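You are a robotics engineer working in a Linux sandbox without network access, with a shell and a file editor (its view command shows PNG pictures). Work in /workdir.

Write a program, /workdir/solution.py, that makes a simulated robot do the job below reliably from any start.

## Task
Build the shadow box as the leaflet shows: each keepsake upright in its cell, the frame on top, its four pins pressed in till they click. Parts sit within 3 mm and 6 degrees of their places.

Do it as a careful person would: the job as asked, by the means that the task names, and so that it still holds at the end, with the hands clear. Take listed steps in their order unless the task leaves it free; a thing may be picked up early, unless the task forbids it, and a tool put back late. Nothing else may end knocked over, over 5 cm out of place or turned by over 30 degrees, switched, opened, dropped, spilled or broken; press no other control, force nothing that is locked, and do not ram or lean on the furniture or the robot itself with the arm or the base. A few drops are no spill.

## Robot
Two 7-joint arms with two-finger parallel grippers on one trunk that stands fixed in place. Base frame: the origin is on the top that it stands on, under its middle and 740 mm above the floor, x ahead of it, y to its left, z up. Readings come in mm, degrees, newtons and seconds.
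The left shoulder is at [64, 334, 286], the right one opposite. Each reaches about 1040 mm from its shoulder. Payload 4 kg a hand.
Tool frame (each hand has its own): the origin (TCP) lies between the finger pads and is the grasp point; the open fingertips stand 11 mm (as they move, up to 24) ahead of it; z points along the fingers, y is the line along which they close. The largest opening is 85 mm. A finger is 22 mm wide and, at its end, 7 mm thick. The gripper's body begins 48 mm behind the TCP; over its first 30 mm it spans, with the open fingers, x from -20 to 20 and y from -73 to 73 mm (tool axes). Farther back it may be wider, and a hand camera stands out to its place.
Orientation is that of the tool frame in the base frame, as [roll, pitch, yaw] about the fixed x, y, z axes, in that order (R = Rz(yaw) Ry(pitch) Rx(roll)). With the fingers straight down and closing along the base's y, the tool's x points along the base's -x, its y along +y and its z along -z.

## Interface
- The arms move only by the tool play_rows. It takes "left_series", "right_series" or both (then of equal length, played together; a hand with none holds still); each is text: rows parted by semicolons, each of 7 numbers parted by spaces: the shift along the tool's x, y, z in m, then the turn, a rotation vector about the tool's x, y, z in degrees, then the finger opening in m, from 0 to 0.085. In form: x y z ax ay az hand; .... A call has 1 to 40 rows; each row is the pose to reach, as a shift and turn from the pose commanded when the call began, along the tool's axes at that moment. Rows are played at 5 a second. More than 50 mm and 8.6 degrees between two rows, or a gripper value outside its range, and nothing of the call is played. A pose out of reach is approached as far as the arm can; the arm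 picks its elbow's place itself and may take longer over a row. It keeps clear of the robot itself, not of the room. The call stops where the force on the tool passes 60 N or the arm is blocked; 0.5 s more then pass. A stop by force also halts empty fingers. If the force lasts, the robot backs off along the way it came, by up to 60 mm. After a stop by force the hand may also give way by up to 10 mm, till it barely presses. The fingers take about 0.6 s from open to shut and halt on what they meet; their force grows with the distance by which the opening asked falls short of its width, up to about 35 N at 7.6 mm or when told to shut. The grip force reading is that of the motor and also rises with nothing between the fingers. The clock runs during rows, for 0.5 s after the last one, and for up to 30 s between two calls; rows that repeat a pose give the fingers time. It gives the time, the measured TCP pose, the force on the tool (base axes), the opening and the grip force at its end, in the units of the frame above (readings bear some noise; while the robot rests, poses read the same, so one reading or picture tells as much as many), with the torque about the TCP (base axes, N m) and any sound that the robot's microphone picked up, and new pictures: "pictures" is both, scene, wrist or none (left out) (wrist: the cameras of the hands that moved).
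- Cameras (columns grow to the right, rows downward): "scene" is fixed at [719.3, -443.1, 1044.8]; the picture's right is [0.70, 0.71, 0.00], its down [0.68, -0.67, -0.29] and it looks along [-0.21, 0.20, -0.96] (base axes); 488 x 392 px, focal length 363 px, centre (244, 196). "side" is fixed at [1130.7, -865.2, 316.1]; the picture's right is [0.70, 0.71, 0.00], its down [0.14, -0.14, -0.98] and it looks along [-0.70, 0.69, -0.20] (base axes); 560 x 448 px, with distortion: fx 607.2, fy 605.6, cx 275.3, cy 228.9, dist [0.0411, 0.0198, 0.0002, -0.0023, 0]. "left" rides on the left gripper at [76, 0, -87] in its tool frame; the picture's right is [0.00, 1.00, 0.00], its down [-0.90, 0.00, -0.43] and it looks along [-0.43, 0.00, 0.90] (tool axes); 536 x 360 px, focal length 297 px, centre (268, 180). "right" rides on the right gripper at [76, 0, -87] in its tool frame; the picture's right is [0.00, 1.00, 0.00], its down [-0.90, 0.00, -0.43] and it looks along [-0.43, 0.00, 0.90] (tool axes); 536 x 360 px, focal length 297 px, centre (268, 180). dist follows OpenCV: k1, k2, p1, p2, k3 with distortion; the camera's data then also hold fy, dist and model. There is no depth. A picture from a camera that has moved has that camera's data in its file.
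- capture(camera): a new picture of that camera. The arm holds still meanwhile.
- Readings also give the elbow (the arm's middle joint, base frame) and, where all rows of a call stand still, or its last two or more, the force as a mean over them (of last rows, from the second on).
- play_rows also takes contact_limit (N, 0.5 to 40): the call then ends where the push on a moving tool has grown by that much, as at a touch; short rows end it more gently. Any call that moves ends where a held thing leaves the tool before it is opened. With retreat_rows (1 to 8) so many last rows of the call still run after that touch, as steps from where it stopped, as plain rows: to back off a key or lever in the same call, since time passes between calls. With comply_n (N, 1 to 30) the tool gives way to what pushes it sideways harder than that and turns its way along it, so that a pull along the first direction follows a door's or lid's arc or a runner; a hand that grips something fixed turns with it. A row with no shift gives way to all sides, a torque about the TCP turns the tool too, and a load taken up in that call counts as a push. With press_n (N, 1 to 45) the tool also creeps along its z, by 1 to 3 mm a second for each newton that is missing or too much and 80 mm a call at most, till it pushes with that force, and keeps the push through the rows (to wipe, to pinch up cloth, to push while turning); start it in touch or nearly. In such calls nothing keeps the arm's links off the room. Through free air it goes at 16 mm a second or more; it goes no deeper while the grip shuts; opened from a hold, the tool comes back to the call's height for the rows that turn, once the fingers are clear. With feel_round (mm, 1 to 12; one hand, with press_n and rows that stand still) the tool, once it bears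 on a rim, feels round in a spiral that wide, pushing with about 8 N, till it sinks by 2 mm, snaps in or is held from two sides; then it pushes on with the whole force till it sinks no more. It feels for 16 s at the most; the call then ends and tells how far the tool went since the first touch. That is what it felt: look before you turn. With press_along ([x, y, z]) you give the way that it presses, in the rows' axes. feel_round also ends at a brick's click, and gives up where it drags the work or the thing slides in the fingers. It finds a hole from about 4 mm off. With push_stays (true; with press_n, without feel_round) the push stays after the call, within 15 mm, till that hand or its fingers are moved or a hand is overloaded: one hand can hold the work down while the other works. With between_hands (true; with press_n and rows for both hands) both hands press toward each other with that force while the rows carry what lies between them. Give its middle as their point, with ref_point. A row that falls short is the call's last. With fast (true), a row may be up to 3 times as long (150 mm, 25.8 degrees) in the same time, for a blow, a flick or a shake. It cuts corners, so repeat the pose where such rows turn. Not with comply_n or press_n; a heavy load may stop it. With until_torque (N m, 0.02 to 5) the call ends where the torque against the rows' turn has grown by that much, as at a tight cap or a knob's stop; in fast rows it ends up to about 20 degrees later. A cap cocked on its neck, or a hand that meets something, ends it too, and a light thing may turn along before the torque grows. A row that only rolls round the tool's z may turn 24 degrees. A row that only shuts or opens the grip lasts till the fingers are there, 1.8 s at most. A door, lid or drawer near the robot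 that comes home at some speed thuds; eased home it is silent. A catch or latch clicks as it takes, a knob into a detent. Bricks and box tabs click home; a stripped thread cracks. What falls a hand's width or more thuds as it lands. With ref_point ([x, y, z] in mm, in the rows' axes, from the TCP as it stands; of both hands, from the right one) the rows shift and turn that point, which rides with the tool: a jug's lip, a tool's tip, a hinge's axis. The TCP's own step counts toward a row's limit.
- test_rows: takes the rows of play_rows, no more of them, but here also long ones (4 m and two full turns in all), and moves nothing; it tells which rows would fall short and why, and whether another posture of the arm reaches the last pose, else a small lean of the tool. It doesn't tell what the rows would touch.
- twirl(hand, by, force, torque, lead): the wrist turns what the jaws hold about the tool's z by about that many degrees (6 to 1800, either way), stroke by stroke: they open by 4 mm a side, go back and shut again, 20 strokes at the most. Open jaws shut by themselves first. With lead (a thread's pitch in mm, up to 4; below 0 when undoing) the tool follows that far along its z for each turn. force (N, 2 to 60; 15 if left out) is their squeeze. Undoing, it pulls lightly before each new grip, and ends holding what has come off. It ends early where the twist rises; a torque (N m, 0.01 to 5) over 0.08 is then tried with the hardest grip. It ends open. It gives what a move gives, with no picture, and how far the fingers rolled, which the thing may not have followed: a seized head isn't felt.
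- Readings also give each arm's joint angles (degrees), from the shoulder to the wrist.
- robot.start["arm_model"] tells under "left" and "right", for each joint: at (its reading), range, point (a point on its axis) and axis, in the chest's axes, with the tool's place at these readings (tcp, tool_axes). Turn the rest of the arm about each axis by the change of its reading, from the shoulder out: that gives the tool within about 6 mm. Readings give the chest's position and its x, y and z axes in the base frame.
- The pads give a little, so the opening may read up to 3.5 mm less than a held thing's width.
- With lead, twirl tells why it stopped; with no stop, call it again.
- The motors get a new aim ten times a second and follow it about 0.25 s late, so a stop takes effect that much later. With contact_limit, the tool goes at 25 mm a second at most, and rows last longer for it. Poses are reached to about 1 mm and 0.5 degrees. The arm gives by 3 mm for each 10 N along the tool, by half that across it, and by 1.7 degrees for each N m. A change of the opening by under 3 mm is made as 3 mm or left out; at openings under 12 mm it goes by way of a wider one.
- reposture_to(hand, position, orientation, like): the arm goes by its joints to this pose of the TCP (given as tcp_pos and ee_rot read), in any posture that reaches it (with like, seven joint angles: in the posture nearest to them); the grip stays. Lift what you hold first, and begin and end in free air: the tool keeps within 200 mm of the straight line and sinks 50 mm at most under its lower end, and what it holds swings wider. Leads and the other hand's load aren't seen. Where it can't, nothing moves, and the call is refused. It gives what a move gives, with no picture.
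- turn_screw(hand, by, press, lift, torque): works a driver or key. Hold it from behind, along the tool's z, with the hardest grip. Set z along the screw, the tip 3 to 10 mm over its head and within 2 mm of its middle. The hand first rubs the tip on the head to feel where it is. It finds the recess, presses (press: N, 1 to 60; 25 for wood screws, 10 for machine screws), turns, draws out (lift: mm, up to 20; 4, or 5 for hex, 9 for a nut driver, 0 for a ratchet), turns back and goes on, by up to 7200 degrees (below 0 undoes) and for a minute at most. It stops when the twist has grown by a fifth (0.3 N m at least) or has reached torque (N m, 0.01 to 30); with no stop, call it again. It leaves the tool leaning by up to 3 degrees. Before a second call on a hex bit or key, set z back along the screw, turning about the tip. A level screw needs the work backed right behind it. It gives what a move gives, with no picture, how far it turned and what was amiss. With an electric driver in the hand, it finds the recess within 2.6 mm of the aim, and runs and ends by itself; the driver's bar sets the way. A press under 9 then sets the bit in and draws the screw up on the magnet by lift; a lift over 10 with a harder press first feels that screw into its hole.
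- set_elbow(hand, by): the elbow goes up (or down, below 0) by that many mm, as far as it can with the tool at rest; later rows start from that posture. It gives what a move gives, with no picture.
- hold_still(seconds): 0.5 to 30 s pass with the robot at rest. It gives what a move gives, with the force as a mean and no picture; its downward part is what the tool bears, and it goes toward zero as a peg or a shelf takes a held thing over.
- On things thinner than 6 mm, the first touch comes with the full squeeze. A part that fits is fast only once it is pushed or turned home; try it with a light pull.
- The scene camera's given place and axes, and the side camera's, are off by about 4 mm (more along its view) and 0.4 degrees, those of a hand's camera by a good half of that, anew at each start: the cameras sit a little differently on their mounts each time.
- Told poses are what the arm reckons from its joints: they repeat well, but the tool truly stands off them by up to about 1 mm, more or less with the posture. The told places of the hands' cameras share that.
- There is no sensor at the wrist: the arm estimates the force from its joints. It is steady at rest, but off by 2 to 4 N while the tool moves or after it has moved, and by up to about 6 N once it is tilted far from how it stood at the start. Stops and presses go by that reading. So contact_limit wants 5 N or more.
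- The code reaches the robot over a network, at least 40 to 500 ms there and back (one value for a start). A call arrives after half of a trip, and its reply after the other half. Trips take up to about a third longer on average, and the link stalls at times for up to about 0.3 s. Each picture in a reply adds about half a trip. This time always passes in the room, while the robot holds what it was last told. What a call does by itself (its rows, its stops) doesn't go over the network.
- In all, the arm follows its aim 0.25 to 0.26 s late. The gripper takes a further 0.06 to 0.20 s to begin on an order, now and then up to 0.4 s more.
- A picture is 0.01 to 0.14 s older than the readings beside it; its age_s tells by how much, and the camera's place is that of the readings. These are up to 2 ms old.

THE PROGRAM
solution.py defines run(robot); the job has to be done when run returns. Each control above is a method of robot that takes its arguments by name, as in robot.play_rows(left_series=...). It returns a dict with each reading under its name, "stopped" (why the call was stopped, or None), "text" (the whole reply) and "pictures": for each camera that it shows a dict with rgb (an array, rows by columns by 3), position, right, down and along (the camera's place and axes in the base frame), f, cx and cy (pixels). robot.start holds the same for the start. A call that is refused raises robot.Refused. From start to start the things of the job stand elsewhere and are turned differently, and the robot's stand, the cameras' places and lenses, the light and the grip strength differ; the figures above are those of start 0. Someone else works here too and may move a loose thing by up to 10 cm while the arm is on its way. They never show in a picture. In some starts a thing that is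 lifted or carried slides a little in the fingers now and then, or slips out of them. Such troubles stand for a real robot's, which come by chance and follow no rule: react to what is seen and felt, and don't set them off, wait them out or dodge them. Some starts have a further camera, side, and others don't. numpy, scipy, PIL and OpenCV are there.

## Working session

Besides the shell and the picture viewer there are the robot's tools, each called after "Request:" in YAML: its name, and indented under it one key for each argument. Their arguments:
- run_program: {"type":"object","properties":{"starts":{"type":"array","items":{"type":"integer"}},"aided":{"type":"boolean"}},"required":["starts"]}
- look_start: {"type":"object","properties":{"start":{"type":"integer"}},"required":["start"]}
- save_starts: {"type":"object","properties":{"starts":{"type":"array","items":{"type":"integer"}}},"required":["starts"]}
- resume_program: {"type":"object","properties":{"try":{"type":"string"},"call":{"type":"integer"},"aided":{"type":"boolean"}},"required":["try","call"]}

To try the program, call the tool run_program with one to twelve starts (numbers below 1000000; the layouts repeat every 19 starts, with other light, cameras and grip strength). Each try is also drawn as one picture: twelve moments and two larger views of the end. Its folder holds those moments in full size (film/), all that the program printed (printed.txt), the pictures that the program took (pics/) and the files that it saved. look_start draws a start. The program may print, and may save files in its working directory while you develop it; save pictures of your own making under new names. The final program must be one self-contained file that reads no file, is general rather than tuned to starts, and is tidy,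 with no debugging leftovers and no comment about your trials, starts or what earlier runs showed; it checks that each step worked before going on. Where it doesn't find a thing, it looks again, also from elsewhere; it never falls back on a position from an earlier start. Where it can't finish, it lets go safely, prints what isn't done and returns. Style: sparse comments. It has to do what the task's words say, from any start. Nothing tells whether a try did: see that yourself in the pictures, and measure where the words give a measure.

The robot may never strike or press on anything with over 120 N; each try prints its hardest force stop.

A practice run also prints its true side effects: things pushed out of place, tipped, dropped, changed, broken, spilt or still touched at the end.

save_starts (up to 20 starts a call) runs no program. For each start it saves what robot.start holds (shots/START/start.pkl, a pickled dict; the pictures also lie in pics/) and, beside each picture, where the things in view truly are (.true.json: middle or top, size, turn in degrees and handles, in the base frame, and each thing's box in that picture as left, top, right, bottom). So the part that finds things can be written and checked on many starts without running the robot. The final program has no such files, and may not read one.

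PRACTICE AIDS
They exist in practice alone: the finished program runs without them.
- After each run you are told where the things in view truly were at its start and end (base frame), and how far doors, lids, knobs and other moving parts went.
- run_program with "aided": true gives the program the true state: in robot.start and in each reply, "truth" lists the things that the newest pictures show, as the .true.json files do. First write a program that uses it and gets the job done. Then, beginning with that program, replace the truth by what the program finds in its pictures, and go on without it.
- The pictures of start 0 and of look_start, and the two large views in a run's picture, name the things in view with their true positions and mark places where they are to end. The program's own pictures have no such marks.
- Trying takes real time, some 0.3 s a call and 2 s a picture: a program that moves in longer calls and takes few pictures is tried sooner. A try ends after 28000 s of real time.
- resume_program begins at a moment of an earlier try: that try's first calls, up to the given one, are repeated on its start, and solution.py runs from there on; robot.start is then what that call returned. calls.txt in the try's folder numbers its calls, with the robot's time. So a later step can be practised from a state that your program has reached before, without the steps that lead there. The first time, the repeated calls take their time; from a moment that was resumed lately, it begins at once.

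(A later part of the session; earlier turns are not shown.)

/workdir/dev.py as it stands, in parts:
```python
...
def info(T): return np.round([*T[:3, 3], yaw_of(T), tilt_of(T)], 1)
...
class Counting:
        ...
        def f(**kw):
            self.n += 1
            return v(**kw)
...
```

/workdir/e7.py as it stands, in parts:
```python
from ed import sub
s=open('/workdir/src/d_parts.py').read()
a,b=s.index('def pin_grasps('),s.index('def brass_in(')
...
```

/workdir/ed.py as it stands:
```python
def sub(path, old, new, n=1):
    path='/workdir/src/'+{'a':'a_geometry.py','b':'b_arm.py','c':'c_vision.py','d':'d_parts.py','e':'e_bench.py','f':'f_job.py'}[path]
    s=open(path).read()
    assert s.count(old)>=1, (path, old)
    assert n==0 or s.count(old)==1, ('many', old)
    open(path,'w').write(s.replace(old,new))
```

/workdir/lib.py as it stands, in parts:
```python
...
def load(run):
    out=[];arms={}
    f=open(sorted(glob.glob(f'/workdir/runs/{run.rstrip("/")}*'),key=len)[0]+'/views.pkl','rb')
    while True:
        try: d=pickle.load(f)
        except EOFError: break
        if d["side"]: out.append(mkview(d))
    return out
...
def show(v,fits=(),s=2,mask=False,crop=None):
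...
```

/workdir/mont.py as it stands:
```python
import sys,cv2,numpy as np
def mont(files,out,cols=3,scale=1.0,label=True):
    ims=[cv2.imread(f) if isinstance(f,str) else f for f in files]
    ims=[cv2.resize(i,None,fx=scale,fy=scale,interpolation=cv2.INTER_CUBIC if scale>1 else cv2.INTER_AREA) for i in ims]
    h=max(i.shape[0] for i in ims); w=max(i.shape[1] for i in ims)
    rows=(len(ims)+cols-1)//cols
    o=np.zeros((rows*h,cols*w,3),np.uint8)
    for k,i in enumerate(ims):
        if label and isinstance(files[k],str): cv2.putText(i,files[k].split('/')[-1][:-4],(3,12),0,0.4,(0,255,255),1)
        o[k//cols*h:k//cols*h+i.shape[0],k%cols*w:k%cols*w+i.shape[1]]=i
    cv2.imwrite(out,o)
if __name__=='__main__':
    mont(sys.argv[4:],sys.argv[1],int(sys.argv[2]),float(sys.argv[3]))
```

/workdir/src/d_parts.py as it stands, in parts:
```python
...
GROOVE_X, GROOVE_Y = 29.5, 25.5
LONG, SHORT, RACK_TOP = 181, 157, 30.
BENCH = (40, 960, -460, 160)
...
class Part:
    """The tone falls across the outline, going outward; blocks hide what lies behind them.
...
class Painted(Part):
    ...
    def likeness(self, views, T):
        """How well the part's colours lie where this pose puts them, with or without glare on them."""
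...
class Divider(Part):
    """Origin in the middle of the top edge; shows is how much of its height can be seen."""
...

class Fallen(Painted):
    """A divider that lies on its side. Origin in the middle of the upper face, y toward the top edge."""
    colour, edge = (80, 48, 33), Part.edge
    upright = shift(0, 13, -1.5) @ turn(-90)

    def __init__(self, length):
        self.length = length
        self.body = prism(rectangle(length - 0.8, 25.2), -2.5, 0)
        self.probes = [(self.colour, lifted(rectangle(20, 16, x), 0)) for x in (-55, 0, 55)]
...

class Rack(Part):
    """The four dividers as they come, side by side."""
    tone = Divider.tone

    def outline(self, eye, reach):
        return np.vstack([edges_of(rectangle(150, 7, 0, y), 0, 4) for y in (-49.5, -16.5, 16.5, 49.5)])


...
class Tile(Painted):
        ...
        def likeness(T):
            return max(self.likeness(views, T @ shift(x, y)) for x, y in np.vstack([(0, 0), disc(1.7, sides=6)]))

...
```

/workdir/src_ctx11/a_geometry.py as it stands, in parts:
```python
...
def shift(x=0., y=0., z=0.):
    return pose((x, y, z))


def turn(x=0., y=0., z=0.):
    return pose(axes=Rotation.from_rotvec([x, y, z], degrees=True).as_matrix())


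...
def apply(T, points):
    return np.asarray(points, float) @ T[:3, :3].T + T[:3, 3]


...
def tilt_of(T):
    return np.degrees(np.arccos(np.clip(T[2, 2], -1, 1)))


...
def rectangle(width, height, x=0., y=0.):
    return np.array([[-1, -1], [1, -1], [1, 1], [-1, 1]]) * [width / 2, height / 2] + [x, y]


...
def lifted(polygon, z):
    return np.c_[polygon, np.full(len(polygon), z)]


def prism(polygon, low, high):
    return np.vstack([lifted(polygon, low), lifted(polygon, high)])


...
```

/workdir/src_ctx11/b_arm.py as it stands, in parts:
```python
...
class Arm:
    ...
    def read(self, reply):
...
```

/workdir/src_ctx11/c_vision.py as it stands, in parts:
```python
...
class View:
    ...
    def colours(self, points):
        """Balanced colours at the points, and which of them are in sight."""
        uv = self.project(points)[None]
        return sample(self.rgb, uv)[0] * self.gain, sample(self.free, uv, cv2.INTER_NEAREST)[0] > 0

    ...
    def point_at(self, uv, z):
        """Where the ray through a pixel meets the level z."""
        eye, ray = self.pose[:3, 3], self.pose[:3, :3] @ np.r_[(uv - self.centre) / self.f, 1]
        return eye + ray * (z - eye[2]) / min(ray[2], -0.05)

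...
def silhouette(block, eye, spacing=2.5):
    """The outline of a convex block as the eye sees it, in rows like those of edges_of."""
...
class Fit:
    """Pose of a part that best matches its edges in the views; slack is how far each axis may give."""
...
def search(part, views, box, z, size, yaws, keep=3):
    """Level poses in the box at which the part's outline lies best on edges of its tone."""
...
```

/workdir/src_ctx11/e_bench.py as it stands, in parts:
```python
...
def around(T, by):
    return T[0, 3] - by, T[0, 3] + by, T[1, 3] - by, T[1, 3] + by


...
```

```bash
cd /workdir && cat dev.py | head -120; cat t8.py t35.py t33.py
```

```text
# ---- dev
import pickle, sys, traceback
np.set_printoptions(precision=2, suppress=True, linewidth=200, legacy='1.25')
def info(T): return np.round([*T[:3, 3], yaw_of(T), tilt_of(T)], 1)
def log(*a): open('log.txt', 'a').write(' '.join(f'{x:.2f}' if isinstance(x, (float, np.floating)) else str(x) for x in a) + '\n')
_look = Arm.look
NV = [0]
def _kept(self):
    view = _look(self)
    f = sys._getframe(1)
    name = f.f_code.co_name
    if name in ('look_at', 'hover', 'scan'): name = f.f_back.f_code.co_name + '/' + name
    name = f'{NV[0]} {name}'
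    log(f'    #{name}', self.side[0], 'call', getattr(self.robot, 'n', 0)); NV[0] += 1
    pickle.dump(dict(name=name, rgb=view.rgb.astype(np.uint8), told=view.told, f=view.f, side=self.side,
        mount=self.mount, corr=self.correction, width=self.width, gain=self.gain), open('views.pkl', 'ab'))
    return view
Arm.look = _kept
_read = Arm.read
def _traced(self, reply):
    _read(self, reply)
    extra = [l for l in reply['text'].split('\n') if l.split(':')[0].replace('left_', '').replace('right_', '') not in
             ('time', 'tcp_pos', 'ee_rot', 'force', 'moment', 'grip_width', 'grip_force', 'joint angles', 'elbow', 'chest position', 'chest axes', 'stops so far', 'mean force') and 'joints allow' not in l]
    open('trace.txt', 'a').write(f"{getattr(self.robot, 'n', 0)} {reply['time']} {self.side} at {self.at[:3,3]} rot {reply[self.side+'_ee_rot']} q {self.q} F {self.force} w {self.width} {extra}\n")
Arm.read = _traced
def st(a, n=''):
    r = a.reply
    log('  ', n, 'at', a.at[:3, 3], 'err', between(a.aim, a.at).round(1), 'F', a.force, 'w', a.width, (r['stopped'] or '')[:70], [l[:90] for l in r['text'].split('\n') if 'reach' in l or 'sound' in l or 'hear' in l] or '')
class Counting:
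    """dev: counts calls so that checkpoints can be resumed"""
    def __init__(self, robot, n=0): self.r, self.n = robot, n
    def __getattr__(self, k):
        v = getattr(self.r, k)
        if k in ('start', 'Refused'): return v
        def f(**kw):
            self.n += 1
            return v(**kw)
        return f
def checkpoint(job, name):
    d = dict(job.__dict__); d['left'], d['right'] = dict(job.left.__dict__), dict(job.right.__dict__); d['working'] = job.working.side
    d['views'], d['loose'] = {}, []
    d.pop('top'); d.pop('robot')
    for s in ('left', 'right'): d[s].pop('reply'); d[s].pop('chain'); d[s].pop('robot')
    pickle.dump((job.robot.n, d), open(f'cp_{name}.pkl', 'wb')); log('    cp', name, 'call', job.robot.n)
def restore(robot, run, name):
    import glob
    n, d = pickle.load(open(glob.glob(f'/workdir/runs/{run}*/cp_{name}.pkl')[0], 'rb'))
    job = Job.__new__(Job); job.__dict__.update(d); job.robot = Counting(robot, n)
    for s in ('left', 'right'):
        a = Arm.__new__(Arm); a.__dict__.update(d[s]); a.robot = job.robot; a.chain = Chain(robot.start, s); a.reply = robot.start; setattr(job, s, a)
    job.working = getattr(job, d['working']); job.views = {}
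    job.top = FRAME if job.height > RIM else CASE
    return job
def resume(robot, run, left, count=99):
    job = restore(robot, run, left)
    work(job, job.steps()[-left:][:count])
_run = run
def run(robot):
    try: _run(Counting(robot))
    except Exception as e: log('SETBACK CRASH', traceback.format_exc()); print('CRASH', repr(e)[:100])
from lib import *
import sys
ims=[]
for a in sys.argv[2:]:
    r,ks=a.split(':'); vs=load(r)
    ims+=[show(vs[int(k)],s=1) for k in ks.split(',')]
mont(ims,'v/a.png',int(sys.argv[1]))
from lib import *
import sys,time
ims=[]
for a in sys.argv[2:]:
    r,ks=a.split(':'); vs=load(r)
    for k in ks.split(','):
        v=[vs[int(i)] for i in k.split('+')]; part=Fallen(int(sys.argv[1])); t=time.time()
        fits=part.spot(v,BENCH,(3,15,39) if len(v)==1 else (3, 9, 15, 23, 31, 39))
        print(r,k,[(info(f.pose).tolist(),round(float(f.score),2),round(float(f.share),2)) for f in fits[:2]],round(yaw_of(part.right_way_up(v,fits[0].pose))),round(time.time()-t,1))
        ims+=[show(x,fits[:1],1) for x in v]
mont(ims,'v/a.png',3)
from lib import *
class R: pass
def job_for(i):
    r=R(); r.start=pickle.load(open(f'shots/{i}/start.pkl','rb')); j=Job(r); return j
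if __name__=='__main__':
  for i in range(19):
    j=job_for(i); t=truth(i)['keepsake case']
    mid=t['centre']; j.case=flat(mid[0],mid[1],RIM,t['yaw'])
    out=[]
    for length,slot in [(LONG, shift(0, y)) for y in (GROOVE_Y, -GROOVE_Y)]+[(SHORT, shift(x) @ turn(z=90)) for x in (GROOVE_X, -GROOVE_X)]:
        grasp = shift(length / 2 - 75, 0, -11) @ pointing(180, 20) @ shift(z=-fingertip(3))
        S=min((slot @ turn(z=a) for a in (0, 180)), key=lambda S: j.effort(j.left, j.case @ S @ grasp))
        out.append([round(j.effort(j.left,j.case@pose(S[:3,3]*k,S[:3,:3])@shift(z=z)@grasp),1) for k,z in ((1,0),(3.16,20),(-3.16,20))])
    print(i,mid[:2],round(yaw_of(j.case)),out)
```

```bash
cd /workdir && for s in 89 90 93 94; do echo == $s; grep -n "EXP\|DROP\|SETBACK\|fallen\|close\|gripped\|passed\|STEP" runs/086_start$s/log.txt | cut -c1-200 | sed -n '7,32p'; done; cat lib.py
```

```text
== 89
37:   gripped at [ 757.  -297.5   41.8] err [ 0.4  0.5 -0.   0.2  0.  -0.1] F [ 1.1 -2.6  2.2] w 2.80  
49:STEP a long divider 143.00
54:   gripped at [ 758.9 -330.4   41.7] err [ 0.1  0.6 -0.  -0.2  0.1 -0. ] F [ 1.  -0.4  1. ] w 2.80  
66:STEP a short divider 195.90
71:   gripped at [ 744.1 -264.3   42.4] err [ 0.9 -0.3 -0.5 -0.2  0.2 -0.1] F [ 2.2 -1.4 -0.4] w 2.80  
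84:STEP a short divider 247.70
89:   gripped at [ 741.7 -230.8   41.5] err [ 0.1 -0.5  0.2 -0.3  0.1 -0. ] F [ 1.6 -1.8  1.3] w 2.80  
90:DROP 3 0 [ 746.8 -235.3   59.6    3.2    0.1]
91:SETBACK a short divider dropped 
93:STEP a short divider 272.20
102:    #32 find_fallen/scan r call 150
103:fallen [(array([ 561.3, -187. ,   16.3,   85.9,    0. ]), 0.57), (array([ 508.4, -183.4,   18.7,   86. ,    0.8]), 0.53), (array([ 802. , -413.3,    3. ,    0. ,    0. ]), 0.29)]
104:    #33 find_fallen/look_at r call 152
105:    #34 find_fallen/look_at r call 155
106:  close [ 502.1 -244.4   36.2  176.1    0. ] 0.43
107:    #35 find_fallen/look_at r call 158
108:    #36 find_fallen/look_at r call 161
109:  close [ 572.4 -187.9   27.7   86.     0. ] 0.42
110:    #37 find_fallen/scan r call 165
111:fallen [(array([ 571.7, -187.1,   17.4,   85.8,    0. ]), 0.57), (array([ 515. , -183. ,   17.4,   86.1,    0. ]), 0.56), (array([ 415.8, -176.3,   17. ,   85.8,    0. ]), 0.51), (array([ 502.8, -
112:    #38 find_fallen/look_at r call 167
114:    #39 find_fallen/look_at r call 171
115:  close [ 502.1 -243.9   36.6  176.     0. ] 0.44
116:    #40 find_fallen/look_at r call 174
117:    #41 find_fallen/look_at r call 177
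118:  close [ 502.3 -246.8   31.8  177.7    3.1] 0.42
== 90
37:   gripped at [ 756.5 -294.    41.7] err [ 0.6 -0.1  0.2  0.1  0.1  0. ] F [ 0.  0. -1.] w 3.00  
50:STEP a long divider 140.10
55:   gripped at [ 755.8 -327.3   41.7] err [-0.1 -0.5 -0.1  0.2  0.2  0. ] F [-0.1  1.  -1.5] w 3.00  
56:DROP 1 0.30 [ 722.3 -309.5   80.5  -14.9    0.1]
57:SETBACK a long divider dropped 
59:STEP a long divider 167.40
69:    #24 find_fallen/scan r call 104
70:fallen [(array([ 505.7, -224.8,    4.3,   90.9,    0. ]), 0.5), (array([ 572.7, -222.4,   20.6,   91. ,    0.8]), 0.45), (array([ 814.7, -416. ,    2.8,    0. ,    0. ]), 0.31), (array([ 724.7, -30
71:    #25 find_fallen/look_at r call 106
73:    #26 find_fallen/look_at r call 110
74:  close [ 535.4 -301.5   23.     0.8    0. ] 0.36
75:    #27 find_fallen/look_at r call 113
76:    #28 find_fallen/look_at r call 116
77:  close [ 495.8 -317.9   -1.     0.8    0.2] 0.45
78:    #29 find_fallen/scan r call 120
79:fallen [(array([ 581.1, -222.2,   23.6,   90.7,    0.9]), 0.52), (array([ 520.6, -307.9,   -1.2, -179.1,    0.4]), 0.51), (array([ 478.1, -222.6,   14. ,   90.8,    0. ]), 0.5), (array([ 518.1, -14
80:    #30 find_fallen/look_at r call 122
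81:    #31 find_fallen/look_at r call 125
82:  close [ 460.8 -216.7   38.7   91.4    2.8] 0.48
83:    #32 find_fallen/look_at r call 127
85:    #33 find_fallen/look_at r call 132
86:  close [ 494.7 -415.5    2.4  180.     0. ] 0.41
87:    #34 find_fallen/scan r call 136
89:fallen [(array([ 460.2, -223.6,   21.3,   91. ,    1.2]), 0.55), (array([ 508.3, -222.4,   19.3,   90.6,    0.7]), 0.51), (array([ 352.3, -397.5,   38.3,    0.2,    0. ]), 0.36), (array([285.6, -69
90:    #35 find_fallen/look_at r call 138
91:    #36 find_fallen/look_at r call 141
== 93
37:   gripped at [ 753.5 -307.    41.5] err [-0.1  0.3  0.1 -0.   0.1  0.1] F [-0.6 -0.5  0.8] w 2.80  
59:STEP a long divider 142.80
64:   gripped at [ 753.9 -340.    41. ] err [-0.  -0.5  0.6  0.   0.1 -0.1] F [-1.1 -0.3  0. ] w 3.20  
76:STEP a short divider 185.40
81:   gripped at [ 741.6 -274.2   41.4] err [ 0.2 -0.5  0.3 -0.   0.   0. ] F [ 1.3 -2.1  1. ] w 2.80  
94:STEP a short divider 230.80
99:   gripped at [ 742.2 -241.9   41.6] err [-0.   0.1  0.  -0.2 -0.   0.2] F [ 1.7 -1.1  1.5] w 2.80  
100:DROP 3 0.70 [ 524.6 -214.2   81.1  -58.7    0.1]
101:SETBACK a short divider dropped 
103:STEP a short divider 256.40
112:    #34 find_fallen/scan r call 165
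113:fallen [(array([ 569.3, -196.6,   15.6,   91.9,    0. ]), 0.57), (array([ 516. , -198.3,   18.1,   90.5,    1.7]), 0.43), (array([ 807.6, -411. ,   15.1,    0.4,    0. ]), 0.26)]
114:    #35 find_fallen/look_at r call 167
116:    #36 find_fallen/look_at r call 171
117:  close [ 516.8 -257.6   36.     2.     0. ] 0.42
118:    #37 find_fallen/look_at r call 174
119:    #38 find_fallen/look_at r call 177
120:  close [ 580.3 -194.5   28.1   92.2    1.5] 0.38
121:    #39 find_fallen/scan r call 181
122:fallen [(array([ 579.6, -194.7,   15.9,   91.9,    0. ]), 0.57), (array([ 423.7, -200. ,   15.8,   92. ,    0. ]), 0.52), (array([ 522.9, -196.4,   15.8,   91.8,    0. ]), 0.39), (array([ 502. , -
123:    #40 find_fallen/look_at r call 183
124:    #41 find_fallen/look_at r call 186
125:  close [ 516.7 -255.8   39.5    1.1    2.1] 0.43
126:    #42 find_fallen/look_at r call 189
127:    #43 find_fallen/look_at r call 192
128:  close [ 500.7 -256.6   36.5    1.9    0.5] 0.43
== 94
37:   gripped at [ 752.7 -313.9   41.4] err [-0.1 -0.5  0.2  0.1 -0.1  0. ] F [0.2 0.4 0.2] w 3.20  
38:DROP 0 1.00 [ 421.9 -263.5   80.2  -77.9    0.2]
39:SETBACK a long divider dropped 
41:STEP a long divider 111.80
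47:   gripped at [ 754.  -347.3   41.5] err [-0.2 -0.1  0.1  0.  -0.1  0.2] F [-0.1  0.5  0.5] w 2.80  
70:STEP a long divider 187.20
80:    #26 find_fallen/scan r call 118
81:fallen [(array([ 572.7, -223.2,    0.3,  101.9,   22.6]), 0.56), (array([ 763.1, -258.8,   39.8,    2.3,    0. ]), 0.46), (array([ 783.2, -398.4,   38.8,   -0. ,    0. ]), 0.33), (array([ 500. , -2
82:    #27 find_fallen/look_at r call 120
84:    #28 find_fallen/look_at r call 124
85:  close [ 515.7 -336.1    4.6   12.3    0. ] 0.44
86:    #29 find_fallen/look_at r call 126
87:    #30 find_fallen/look_at r call 130
88:  close [ 722.2 -234.3   18.6    2.3    0. ] 0.55
90:   gripped at [ 631.2 -238.4   38.9] err [ 0.4  0.3 -0.2  0.1  0.1 -0.1] F [-0.2  1.3 -0.3] w 19.60  
91:SETBACK a long divider it was not gripped 
93:STEP a long divider 272.90
102:    #35 find_fallen/scan r call 154
103:fallen [(array([ 567.8, -222. ,   -9.4,  101.8,   21.4]), 0.5), (array([ 763. , -258.6,   40. ,    2.4,    0. ]), 0.44), (array([ 783.6, -398. ,   38.9,   -0. ,    0. ]), 0.31), (array([ 486.7, -2
104:    #36 find_fallen/look_at r call 156
105:    #37 find_fallen/look_at r call 159
106:  close [ 516.1 -335.7    8.2   12.3    0. ] 0.45
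107:    #38 find_fallen/look_at r call 161
108:    #39 find_fallen/look_at r call 165
109:  close [ 759.8 -232.8   20.1    2.2    0. ] 0.54
112:SETBACK a long divider something is in the way of the fingers 
import glob,pickle,types
for _p in sorted(glob.glob('/workdir/src/*.py'))+['/workdir/dev.py']: exec(compile(open(_p).read(),_p,'exec'))
from mont import mont
def load(run):
    out=[];arms={}
    f=open(sorted(glob.glob(f'/workdir/runs/{run.rstrip("/")}*'),key=len)[0]+'/views.pkl','rb')
    while True:
        try: d=pickle.load(f)
        except EOFError: break
        if d["side"]: out.append(mkview(d))
    return out
def mkview(d):
    T=d['told']; h,w=d['rgb'].shape[:2]
    a=d['side'] and types.SimpleNamespace(side=d['side'],mount=d['mount'],correction=d['corr'],width=d['width'],gain=d.get('gain',np.ones(3,np.float32)),load=[])
    v=View(dict(rgb=d['rgb'],f=d['f'],cx=w/2,cy=h/2,position=T[:3,3],right=T[:3,0],down=T[:3,1],along=T[:3,2]),a); v.name=d['name']; v.d=d
    return v
def show(v,fits=(),s=2,mask=False,crop=None):
    im=cv2.resize(v.rgb.clip(0,255).astype(np.uint8)[...,::-1].copy(),None,fx=s,fy=s,interpolation=cv2.INTER_CUBIC).copy()
    if mask:
        m=cv2.resize(v.free,None,fx=s,fy=s,interpolation=0); cv2.drawContours(im,cv2.findContours(m,cv2.RETR_LIST,1)[0],-1,(255,0,255),1)
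    for f in fits:
        for m in f.marks:
            if m.view is v and len(m.points):
                e=m.errors(f.pose)[0]
                for p,ee,ss in zip(v.project(apply(f.pose,m.points)),e,m.strength):
                    cv2.circle(im,tuple(int(x) for x in (p+.5)*s),1,(0,255,0) if abs(ee)<.8 and ss>.5 else (0,0,255),-1)
    if crop is not None: im=im[int(crop[1]*s):int(crop[3]*s),int(crop[0]*s):int(crop[2]*s)].copy()
    cv2.putText(im,str(getattr(v,'name','')),(3,12),0,0.4,(0,255,255),1)
    return im
import json
def truth(i):
    seen={}
    for f in glob.glob(f'/workdir/shots/{i%19}/pics/*.true.json'):
        for t in json.load(open(f))['things']: seen[t['name']]=t
    return seen
```

```bash
cd /workdir && rm -f v/a.png; python3 t8.py 3 086_start89:28,29,32 086_start90:20,21,24 086_start93:34,35,39
```

```text
(no output)
```

View /workdir/v/a.png

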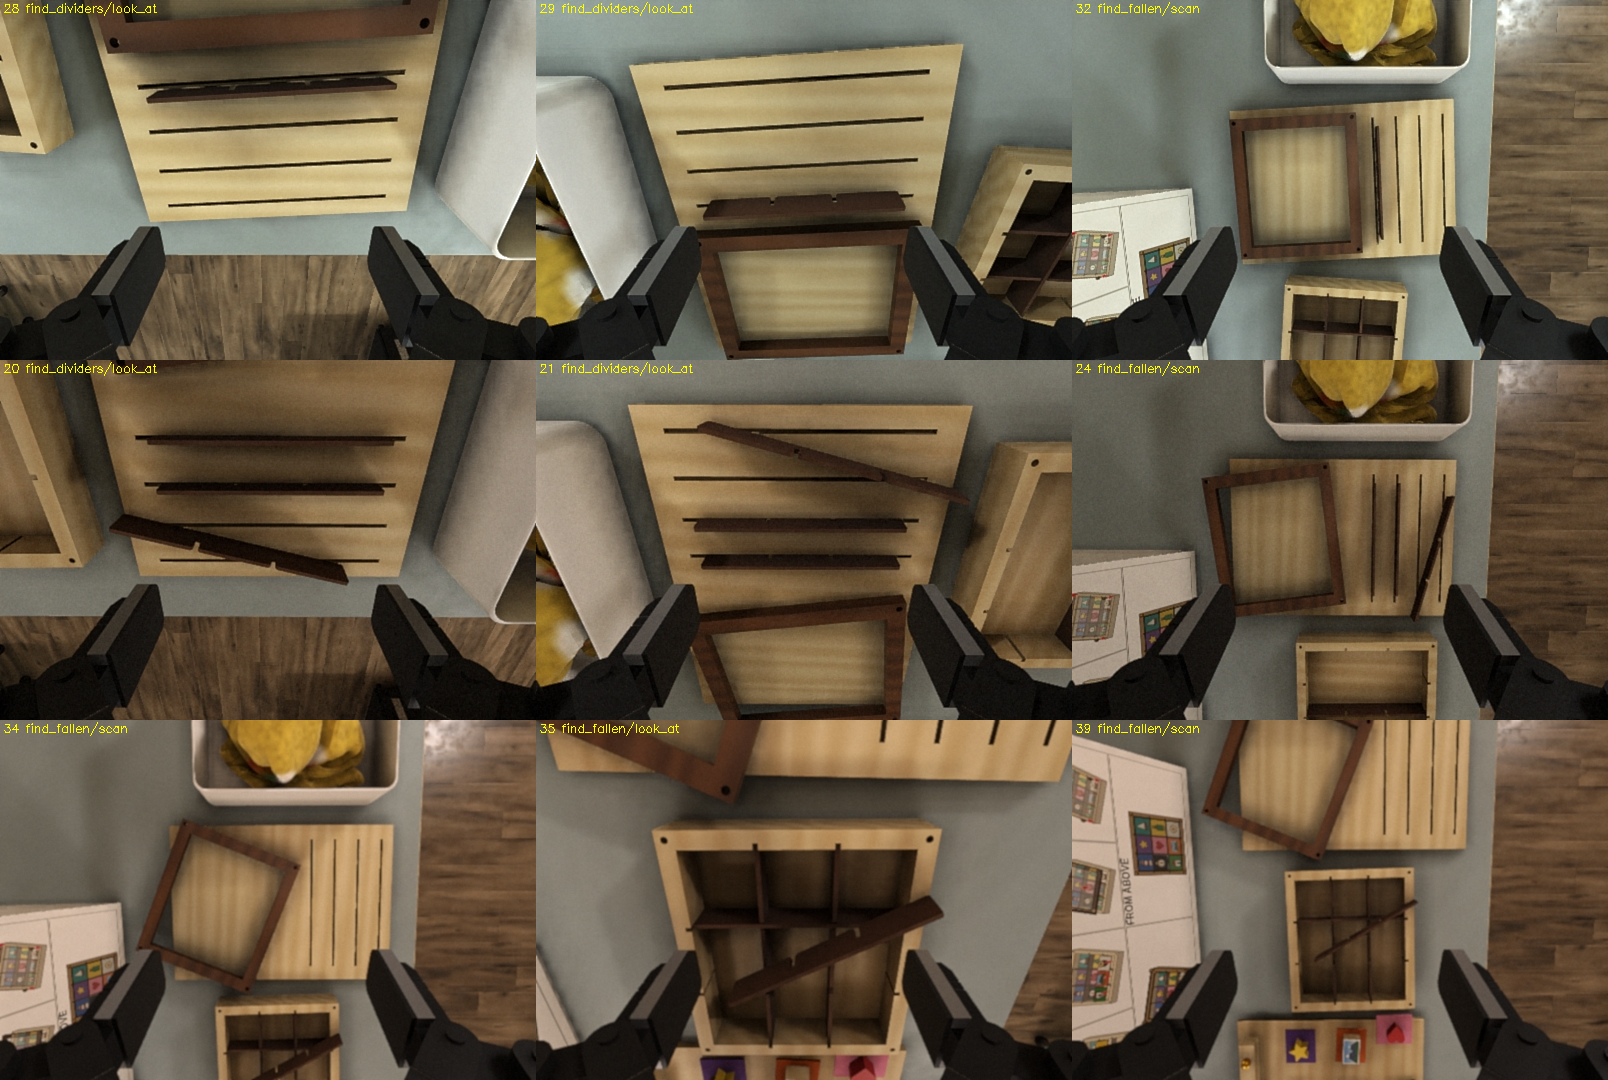

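```bash
cd /workdir && grep -n "close\|gripped\|in the way\|passed\|#.*find_fallen/look\|DROP\|slipped" runs/086_start88/log.txt | cut -c1-170 | sed -n '3,40p'; grep -n "close\|gripped\|in the way\|passed\|#.*find_fallen/look\|DROP\|slipped" runs/086_start91/log.txt | cut -c1-170 | sed -n '2,40p'; rm -f v/a.png; python3 t8.py 3 086_start88:22,23,27,28,34,35
```

```text
65:SETBACK a long divider it slipped out of the fingers 
78:    #27 find_fallen/look_at r call 113
79:    #28 find_fallen/look_at r call 116
80:  close [ 746.4 -347.9   15.7   -0.2    2.7] 0.91
84:   gripped at [ 685.2 -349.4   38.9] err [ 0.8  0.6 -3.  -0.1  0.1  0.1] F [ 1.4 -2.6  5.5] w 20.00  
85:SETBACK a long divider it was not gripped 
98:    #34 find_fallen/look_at r call 142
99:    #35 find_fallen/look_at r call 145
100:  close [ 746.7 -345.8   16.3   -1.     6.1] 0.90
104:   gripped at [ 656.2 -346.7   37.8] err [ 1.   0.2 -1.5  0.   0.1  0.1] F [ 1.5 -2.8  4.3] w 19.70  
105:SETBACK a long divider it was not gripped 
118:    #41 find_fallen/look_at r call 171
119:    #42 find_fallen/look_at r call 174
120:  close [ 747.1 -341.4   16.2  178.2    5.7] 0.88
122:   gripped at [ 685.9 -341.6   38. ] err [ 0.9 -0.1 -1.9  0.1  0.2  0.1] F [ 0.8 -0.5  4.8] w 19.70  
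123:SETBACK a long divider it was not gripped 
136:    #48 find_fallen/look_at r call 199
137:    #49 find_fallen/look_at r call 202
138:  close [ 747.6 -337.    15.8  177.1    3.3] 0.80
140:   gripped at [ 657.3 -334.6   38.9] err [ 1.1  0.8 -2.3 -0.2  0.   0. ] F [ 0.5 -1.6  3.6] w 20.00  
141:SETBACK a long divider it was not gripped 
154:    #55 find_fallen/look_at r call 227
155:    #56 find_fallen/look_at r call 230
156:  close [ 747.5 -334.8   15.9  176.3    3.1] 0.76
158:   gripped at [ 686.6 -332.9   38.9] err [ 1.   0.8 -2.6  0.1  0.1  0. ] F [ 1.2 -1.5  2.7] w 20.50  
159:SETBACK a long divider it was not gripped 
173:    #62 find_fallen/look_at r call 256
174:    #63 find_fallen/look_at r call 259
175:  close [ 747.3 -331.7   16.   175.4    0.1] 0.80
177:   gripped at [ 685.6 -326.6   36.4] err [ 0.1 -0.2 -0.2 -0.  -0.1  0.1] F [ 1.4 -0.6  1.3] w 25.90  
179:   passed at [547.3 -63.6 238.1] err [-0.1 -0.3  0.3  0.2  0.1 -0.3] F [ 0.2 -2.7 -1.8] w 3.20  
196:   gripped at [ 741.3 -269.9   41.8] err [-0.2  0.4 -0.2 -0.   0.  -0.1] F [-0.4 -1.8  2. ] w 2.70  
214:   gripped at [ 742.  -235.8   41.2] err [-0.1  0.2  0.5  0.1  0.2  0. ] F [0.5 0.6 2.2] w 2.70  
54:   gripped at [ 742.5 -312.2   41. ] err [-0.2 -0.6  0.6 -0.1  0.1 -0.2] F [ 1.  -0.1 -0.7] w 2.90  
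71:   gripped at [ 734.8 -245.9   41.8] err [ 0.   0.6 -0.1 -0.  -0.  -0.1] F [ 0.2 -0.7  0.1] w 2.90  
89:   gripped at [ 737.2 -212.9   42.3] err [ 0.2 -0.  -0.5 -0.  -0.1  0.1] F [ 0.9 -1.9 -0.8] w 2.90  
90:DROP 3 0.40 [ 652.8 -207.9   80.9  -27.1    0.2]
104:    #33 find_fallen/look_at r call 154
105:    #34 find_fallen/look_at r call 157
106:  close [ 661.1 -195.3   30.7  150.8    9.4] 0.75
108:SETBACK a short divider it slipped out of the fingers 
121:    #40 find_fallen/look_at r call 182
122:    #41 find_fallen/look_at r call 185
123:  close [ 662.  -195.1   30.   144.5    9. ] 0.70
126:   gripped at [ 714.6 -232.5   42.5] err [-0.1 -0.7 -1.9  0.   0.1 -0.1] F [ 1.8 -0.1  1.8] w 19.50  
127:SETBACK a short divider it was not gripped 
140:    #47 find_fallen/look_at r call 211
141:    #48 find_fallen/look_at r call 214
142:  close [ 662.4 -195.6   29.9  142.5    9.4] 0.70
146:   gripped at [ 727.5 -246.1   39.2] err [ 0.3 -0.1 -2.2  0.3 -0.   0. ] F [ 1.8 -0.6  2.4] w 20.00  
147:SETBACK a short divider it was not gripped 
160:    #54 find_fallen/look_at r call 241
161:    #55 find_fallen/look_at r call 244
162:  close [ 662.  -196.5   29.9  141.7    9. ] 0.74
166:   gripped at [ 602.5 -150.5   61.9] err [ 0.4 -0.1 -0.   0.1 -0.1  0.1] F [ 0.7 -0.6  0.5] w 25.90  
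168:   passed at [534.9 -64.6 238.8] err [ 0.2  0.2  0.5  0.1  0.  -0.4] F [ 1.3 -2.6  2. ] w 3.20  
```

View /workdir/v/a.png

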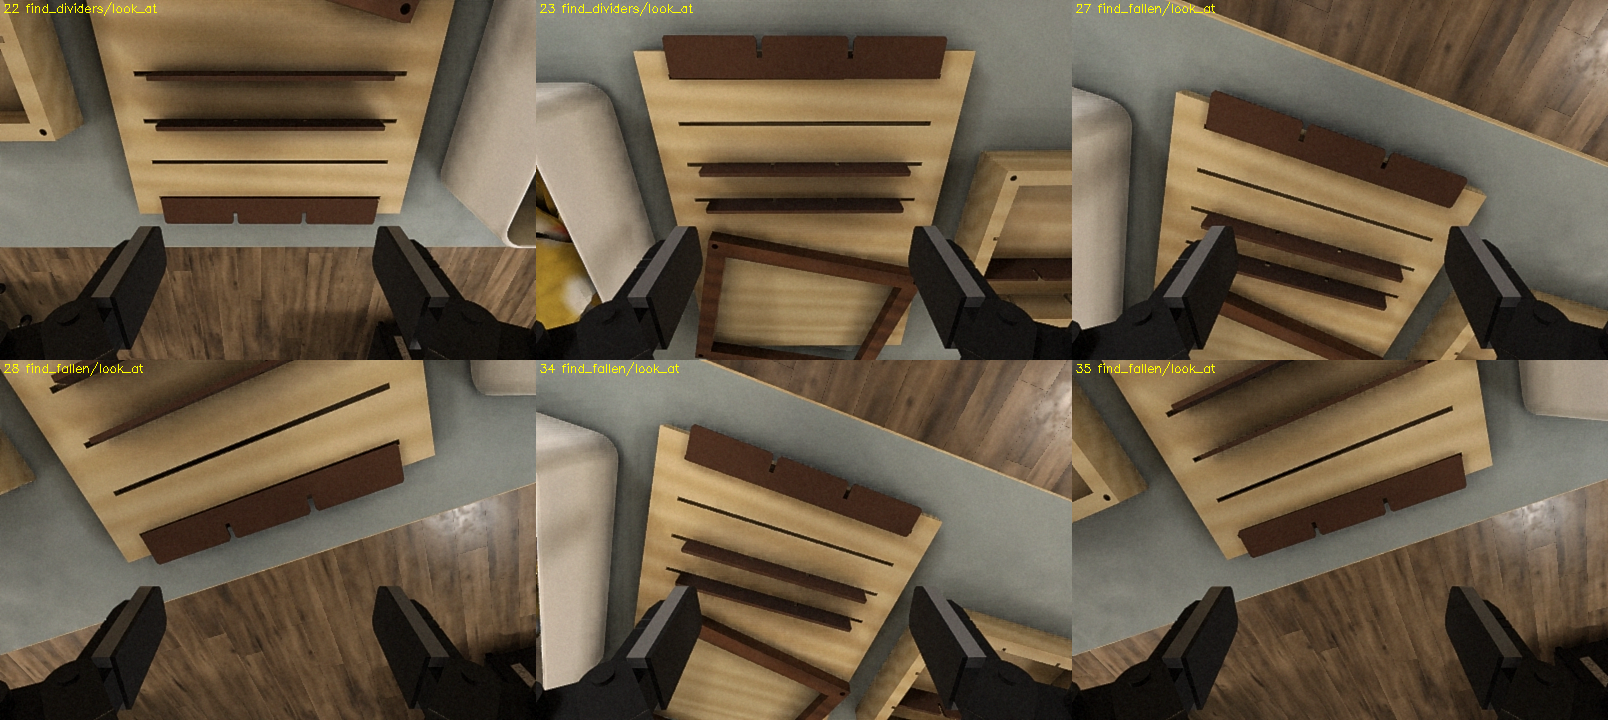

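```bash
cd /workdir && cp -r src src_ctx12 && cat > e32.py <<'EOF'
from ed import sub
import re
s=open('src/d_parts.py').read()
a,b=s.index('class Fallen(Painted):'),s.index('class Rack(Part):')
s=s[:a]+'''class Stray(Painted):
    """A divider outside its rack, on edge or on its side. Origin in the middle of the uppermost face."""
    colour, edge = (80, 48, 33), Part.edge

    def __init__(self, length, on_edge):
        self.length, self.on_edge = length, on_edge
        self.body = Divider(length, 25.5).bodies[0] if on_edge else prism(rectangle(length - 0.8, 25.2), -2.5, 0)
        self.levels = (26, 37, 48, 60) if on_edge else (3, 9, 15, 23, 31, 39)
        patches = [rectangle(20, 14, x) for x in (-55, 0, 55)]
        self.probes = [(self.colour, apply(shift(z=-13) @ turn(90) if on_edge else np.eye(4), lifted(p, 0))) for p in patches]

    def outline(self, eye, reach):
        edges = silhouette(self.body, eye, 1.5)
        ends = np.abs(edges[:, 3]) < 0.7
        return np.vstack([edges[ends], edges[~ends][::4]])

    def match(self, views, guess):
        """Level, unless a slope along its length suits the pictures clearly better."""
        level, sloped = (Fit(self, views, guess, [6, 6, z, .1, slope, 4], (6, 4, 3, 2, 2)) for z, slope in ((2, .1), (4, 2)))
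        fit = sloped if sloped.count > 1.1 * level.count else level
        fit.score = fit.share * self.likeness(views, fit.pose) * min(1, fit.count / 50 / len(views)) * (tilt_of(fit.pose) < 35)
        fit.part = self
        return fit

    def spot(self, views, box):
        return [self.match(views, T) for z in self.levels for T in search(self, views, box, z, 2., range(0, 180, 2), 4)]

    def upright(self, views, T):
        """Its pose as a Divider. A long one has its notches in the top edge, a short one in the bottom edge."""
        def notched(T):
            x = GROOVE_X if self.length == LONG else GROOVE_Y
            marks = [(a * x + b, 0, -z) for a, b, z in product((1, -1), range(-4, 5), (2, 4, 6, 8))]
            return sum(view.colours(apply(T, marks))[0].std(0).sum() for view in views)

        ways = [T @ turn(z=a) @ shift(0, 13, -1.5) @ turn(-90) for a in (0, 180)]
        return T if self.on_edge else (max if self.length == LONG else min)(ways, key=notched)


'''+s[b:]
open('src/d_parts.py','w').write(s)
EOF
python3 e32.py && cat > t37.py <<'EOF'
from lib import *
import sys,time
ims=[]
for a in sys.argv[1:]:
    r,n,ks=a.split(':'); vs=load(r)
    for k in ks.split(','):
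        v=[vs[int(i)] for i in k.split('+')]; t=time.time()
        box=BENCH
        if len(v)>1:
            p=v[0].point_at(np.array([268,150]),20); box=around(shift(*p),150)
        out=[]
        for e in (False,True):
            fits=sorted(Stray(int(n),e).spot(v,box),key=lambda f:-f.score); out.append(fits[0])
        print(r,k,[(info(f.pose).tolist(),round(float(f.score),2),round(float(f.share),2),int(f.count)) for f in out],round(time.time()-t,1))
        best=max(out,key=lambda f:f.score)
        ims+=[show(x,[best],1) for x in v]
mont(ims,'v/a.png',4)
EOF
python3 t37.py 086_start89:157:28+29,33+34 086_start90:181:20+21,25+26 086_start93:157:35+36,37+38 086_start88:181:27+28,34+35 086_start91:157:33+34,40+41 086_start92:157:36+37 086_start94:181:27+28,29+30
```

```text
086_start89 28+29 [([724.8, -195.5, 29.0, 3.1, 0.0], 0.22, 0.49, 57), ([747.0, -234.4, 37.7, 3.1, 0.0], 0.55, 0.75, 108)] 9.2
086_start89 33+34 [([502.1, -244.2, 36.4, 176.0, 0.0], 0.31, 0.54, 71), ([505.4, -156.7, 51.9, 176.0, 0.1], 0.22, 0.53, 53)] 8.4
086_start90 20+21 [([595.3, -229.0, 4.0, 89.6, 1.6], 0.41, 0.66, 78), ([722.9, -310.0, 37.0, 165.2, 0.1], 0.52, 0.79, 124)] 8.7
086_start90 25+26 [([535.1, -298.2, 29.5, -1.1, 3.8], 0.25, 0.5, 66), ([535.6, -305.9, 36.2, 1.1, 0.9], 0.12, 0.39, 44)] 9.6
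086_start93 35+36 [([580.1, -196.8, 35.8, 92.1, 0.0], 0.31, 0.49, 84), ([523.9, -212.9, 59.5, 121.3, 1.6], 0.24, 0.49, 58)] 8.9
086_start93 37+38 [([517.0, -257.2, 35.8, 2.1, 0.0], 0.29, 0.47, 80), ([517.2, -267.0, 38.1, 2.0, 0.0], 0.18, 0.42, 60)] 9.3
086_start88 27+28 [([746.3, -347.8, 15.9, -0.2, 0.1], 0.8, 0.83, 156), ([762.0, -348.1, 42.8, -0.2, 0.0], 0.17, 0.34, 53)] 9.7
086_start88 34+35 [([745.9, -345.1, 14.6, 178.9, 0.0], 0.73, 0.76, 143), ([758.3, -269.8, 30.9, 0.1, 0.0], 0.4, 0.57, 75)] 10.0
086_start91 33+34 [([661.6, -195.3, 31.0, 150.8, 10.1], 0.71, 0.74, 130), ([726.4, -276.9, 58.3, 176.4, 0.1], 0.12, 0.45, 58)] 9.1
086_start91 40+41 [([662.8, -195.1, 30.5, 144.2, 10.0], 0.66, 0.69, 120), ([713.6, -276.1, 56.8, 176.5, 0.1], 0.1, 0.4, 56)] 9.1
086_start92 36+37 [([792.0, -243.0, 15.7, -0.1, 0.1], 0.81, 0.84, 146), ([770.1, -182.7, 26.9, -0.2, 0.0], 0.19, 0.39, 51)] 9.1
086_start94 27+28 [([652.1, -138.1, 16.1, 92.4, 0.1], 0.25, 0.54, 55), ([592.4, -244.8, 25.7, 102.2, 0.0], 0.06, 0.24, 36)] 9.5
086_start94 29+30 [([829.2, -131.1, 25.1, 91.0, 2.4], 0.58, 0.72, 90), ([756.2, -281.2, 30.5, 2.5, 0.1], 0.27, 0.53, 81)] 9.5
```

View /workdir/v/a.png

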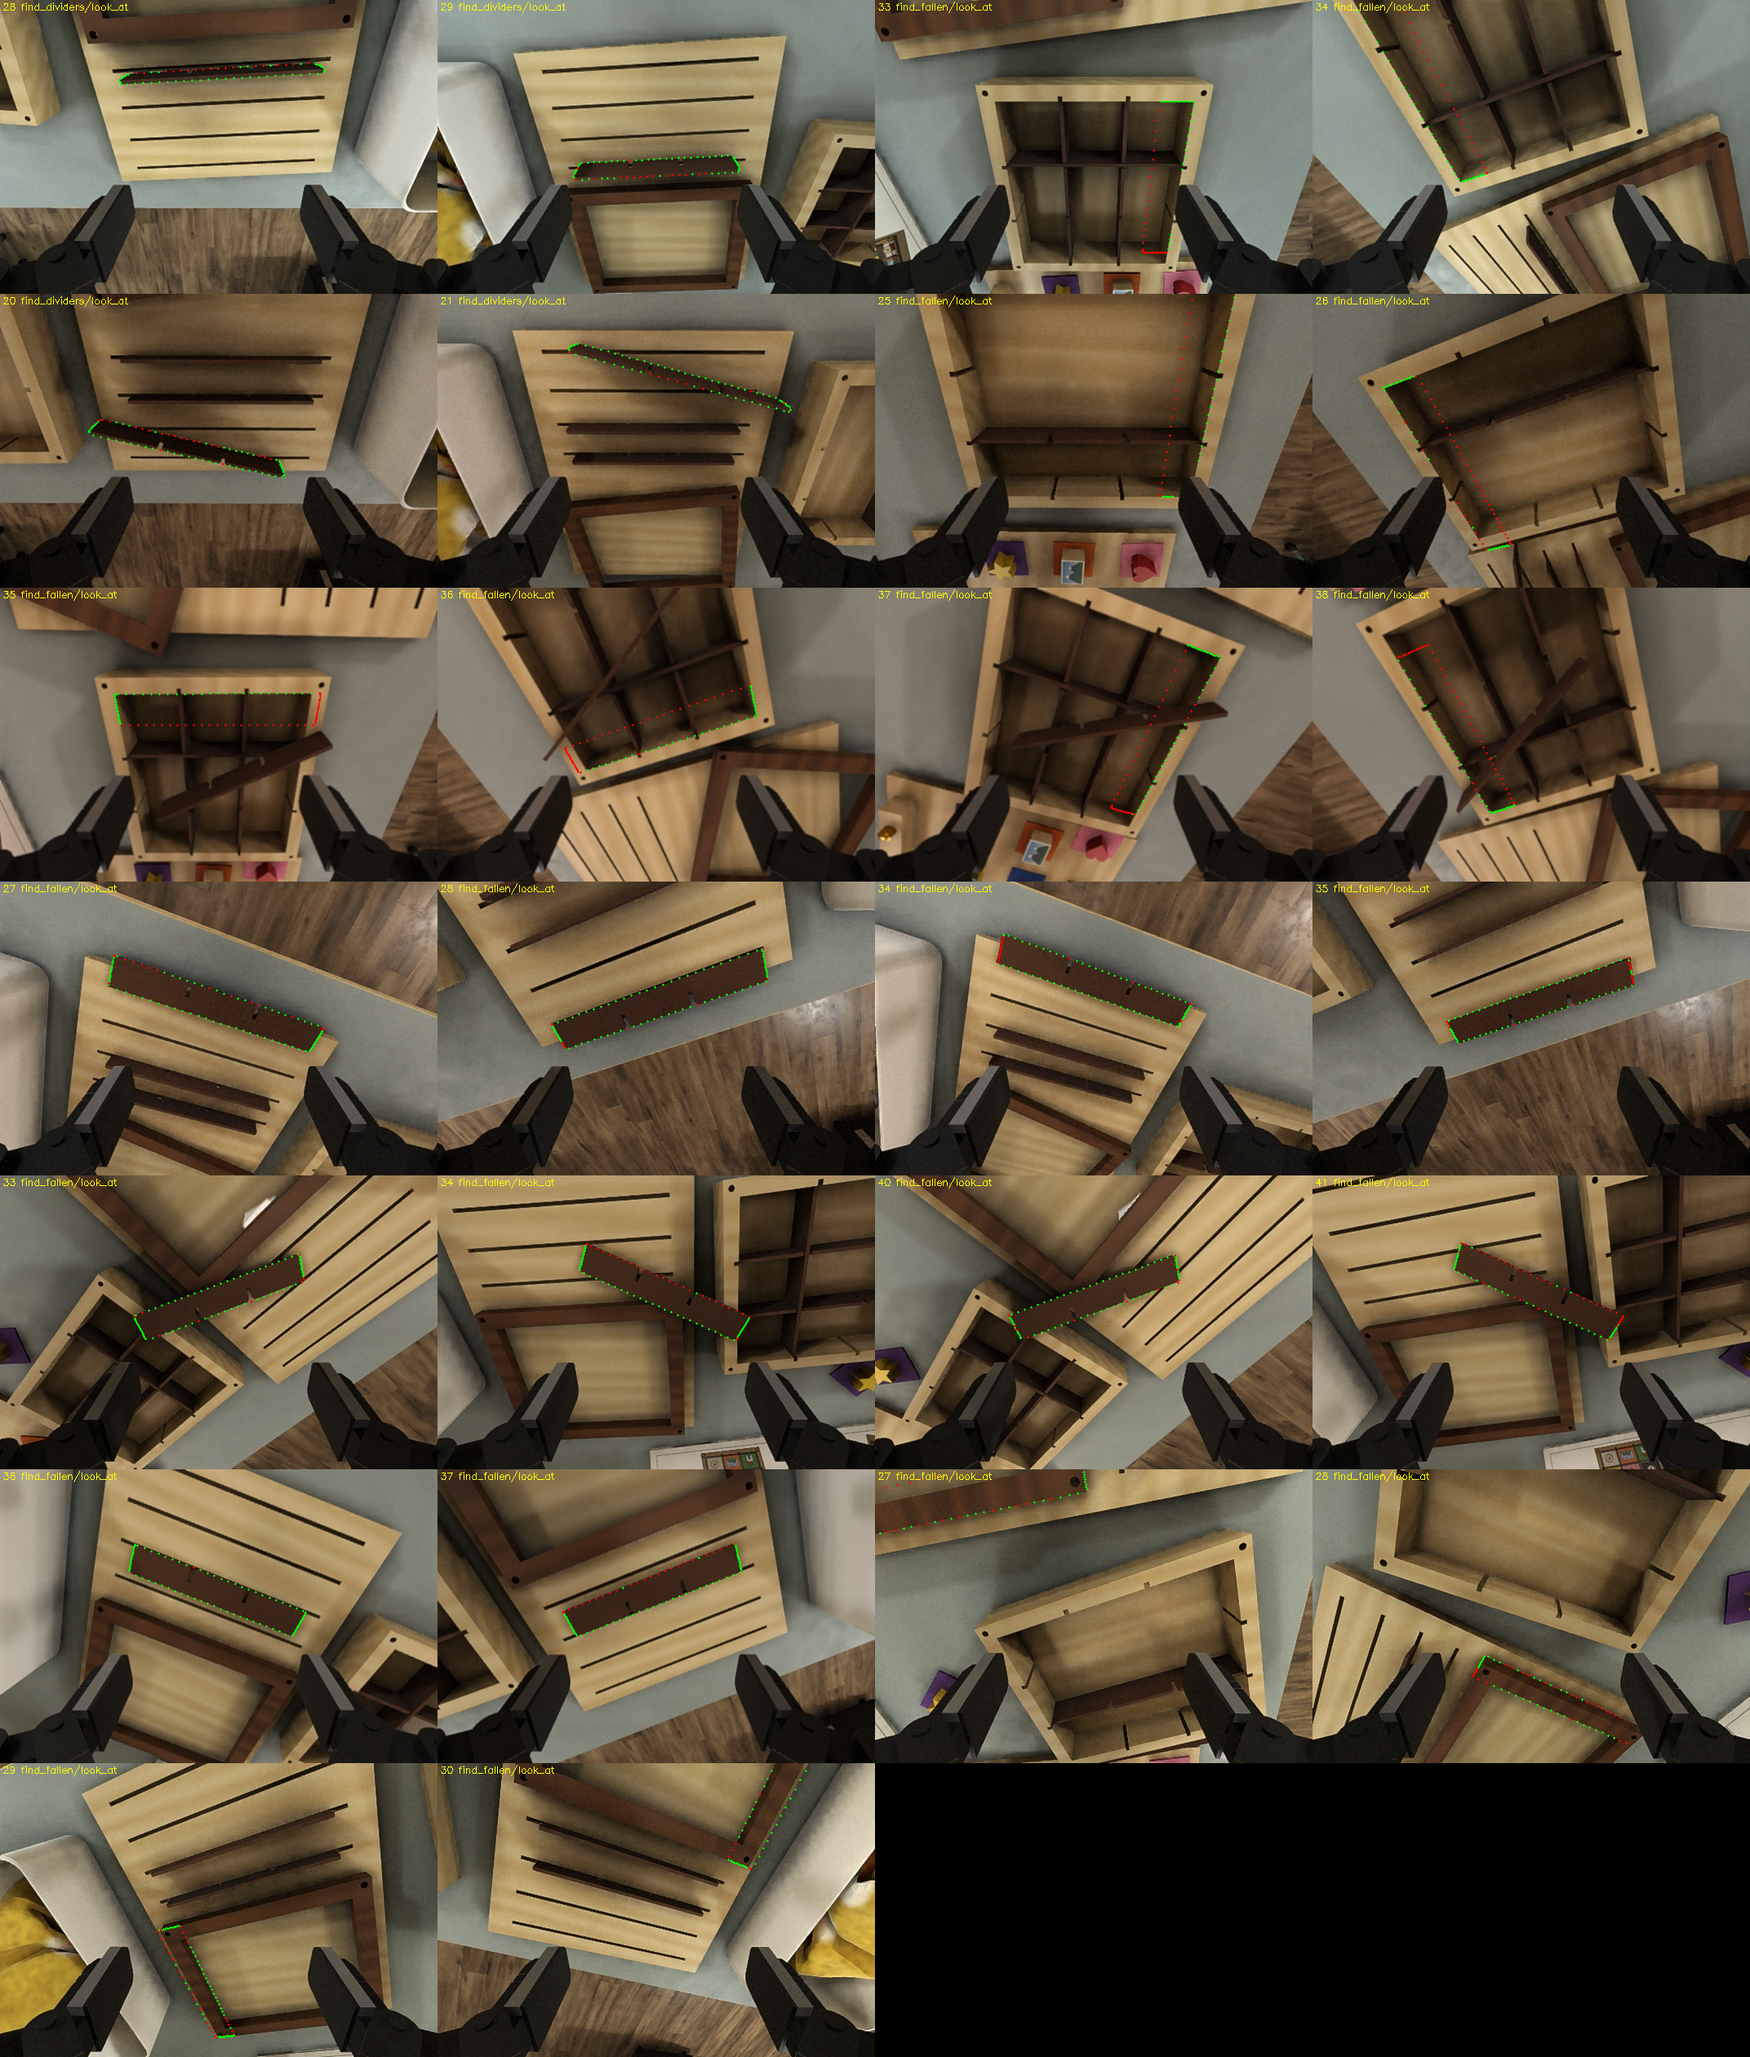

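```bash
cd /workdir && cat > t38.py <<'EOF'
from lib import *
ims=[]
for r,k in (('086_start93',35),('086_start93',37),('086_start90',20),('086_start89',29),('086_start91',33),('086_start94',27)):
    v=load(r)[k]; c=v.rgb*v.gain; c=cv2.GaussianBlur(c,(0,0),0.7)
    t=(c[...,0]-c[...,1])/(c[...,0]+c[...,1]+10)
    t2=(c[...,0]+0.55*c[...,2]-1.55*c[...,1])/(c[...,0]+c[...,1]+10)
    ims+= [np.dstack([np.uint8(np.clip(x,0,255))]*3) for x in (t*900,t2*900+60)]
mont(ims,'v/a.png',4)
EOF
rm -f v/a.png; python3 t38.py
```

```text
(no output)
```

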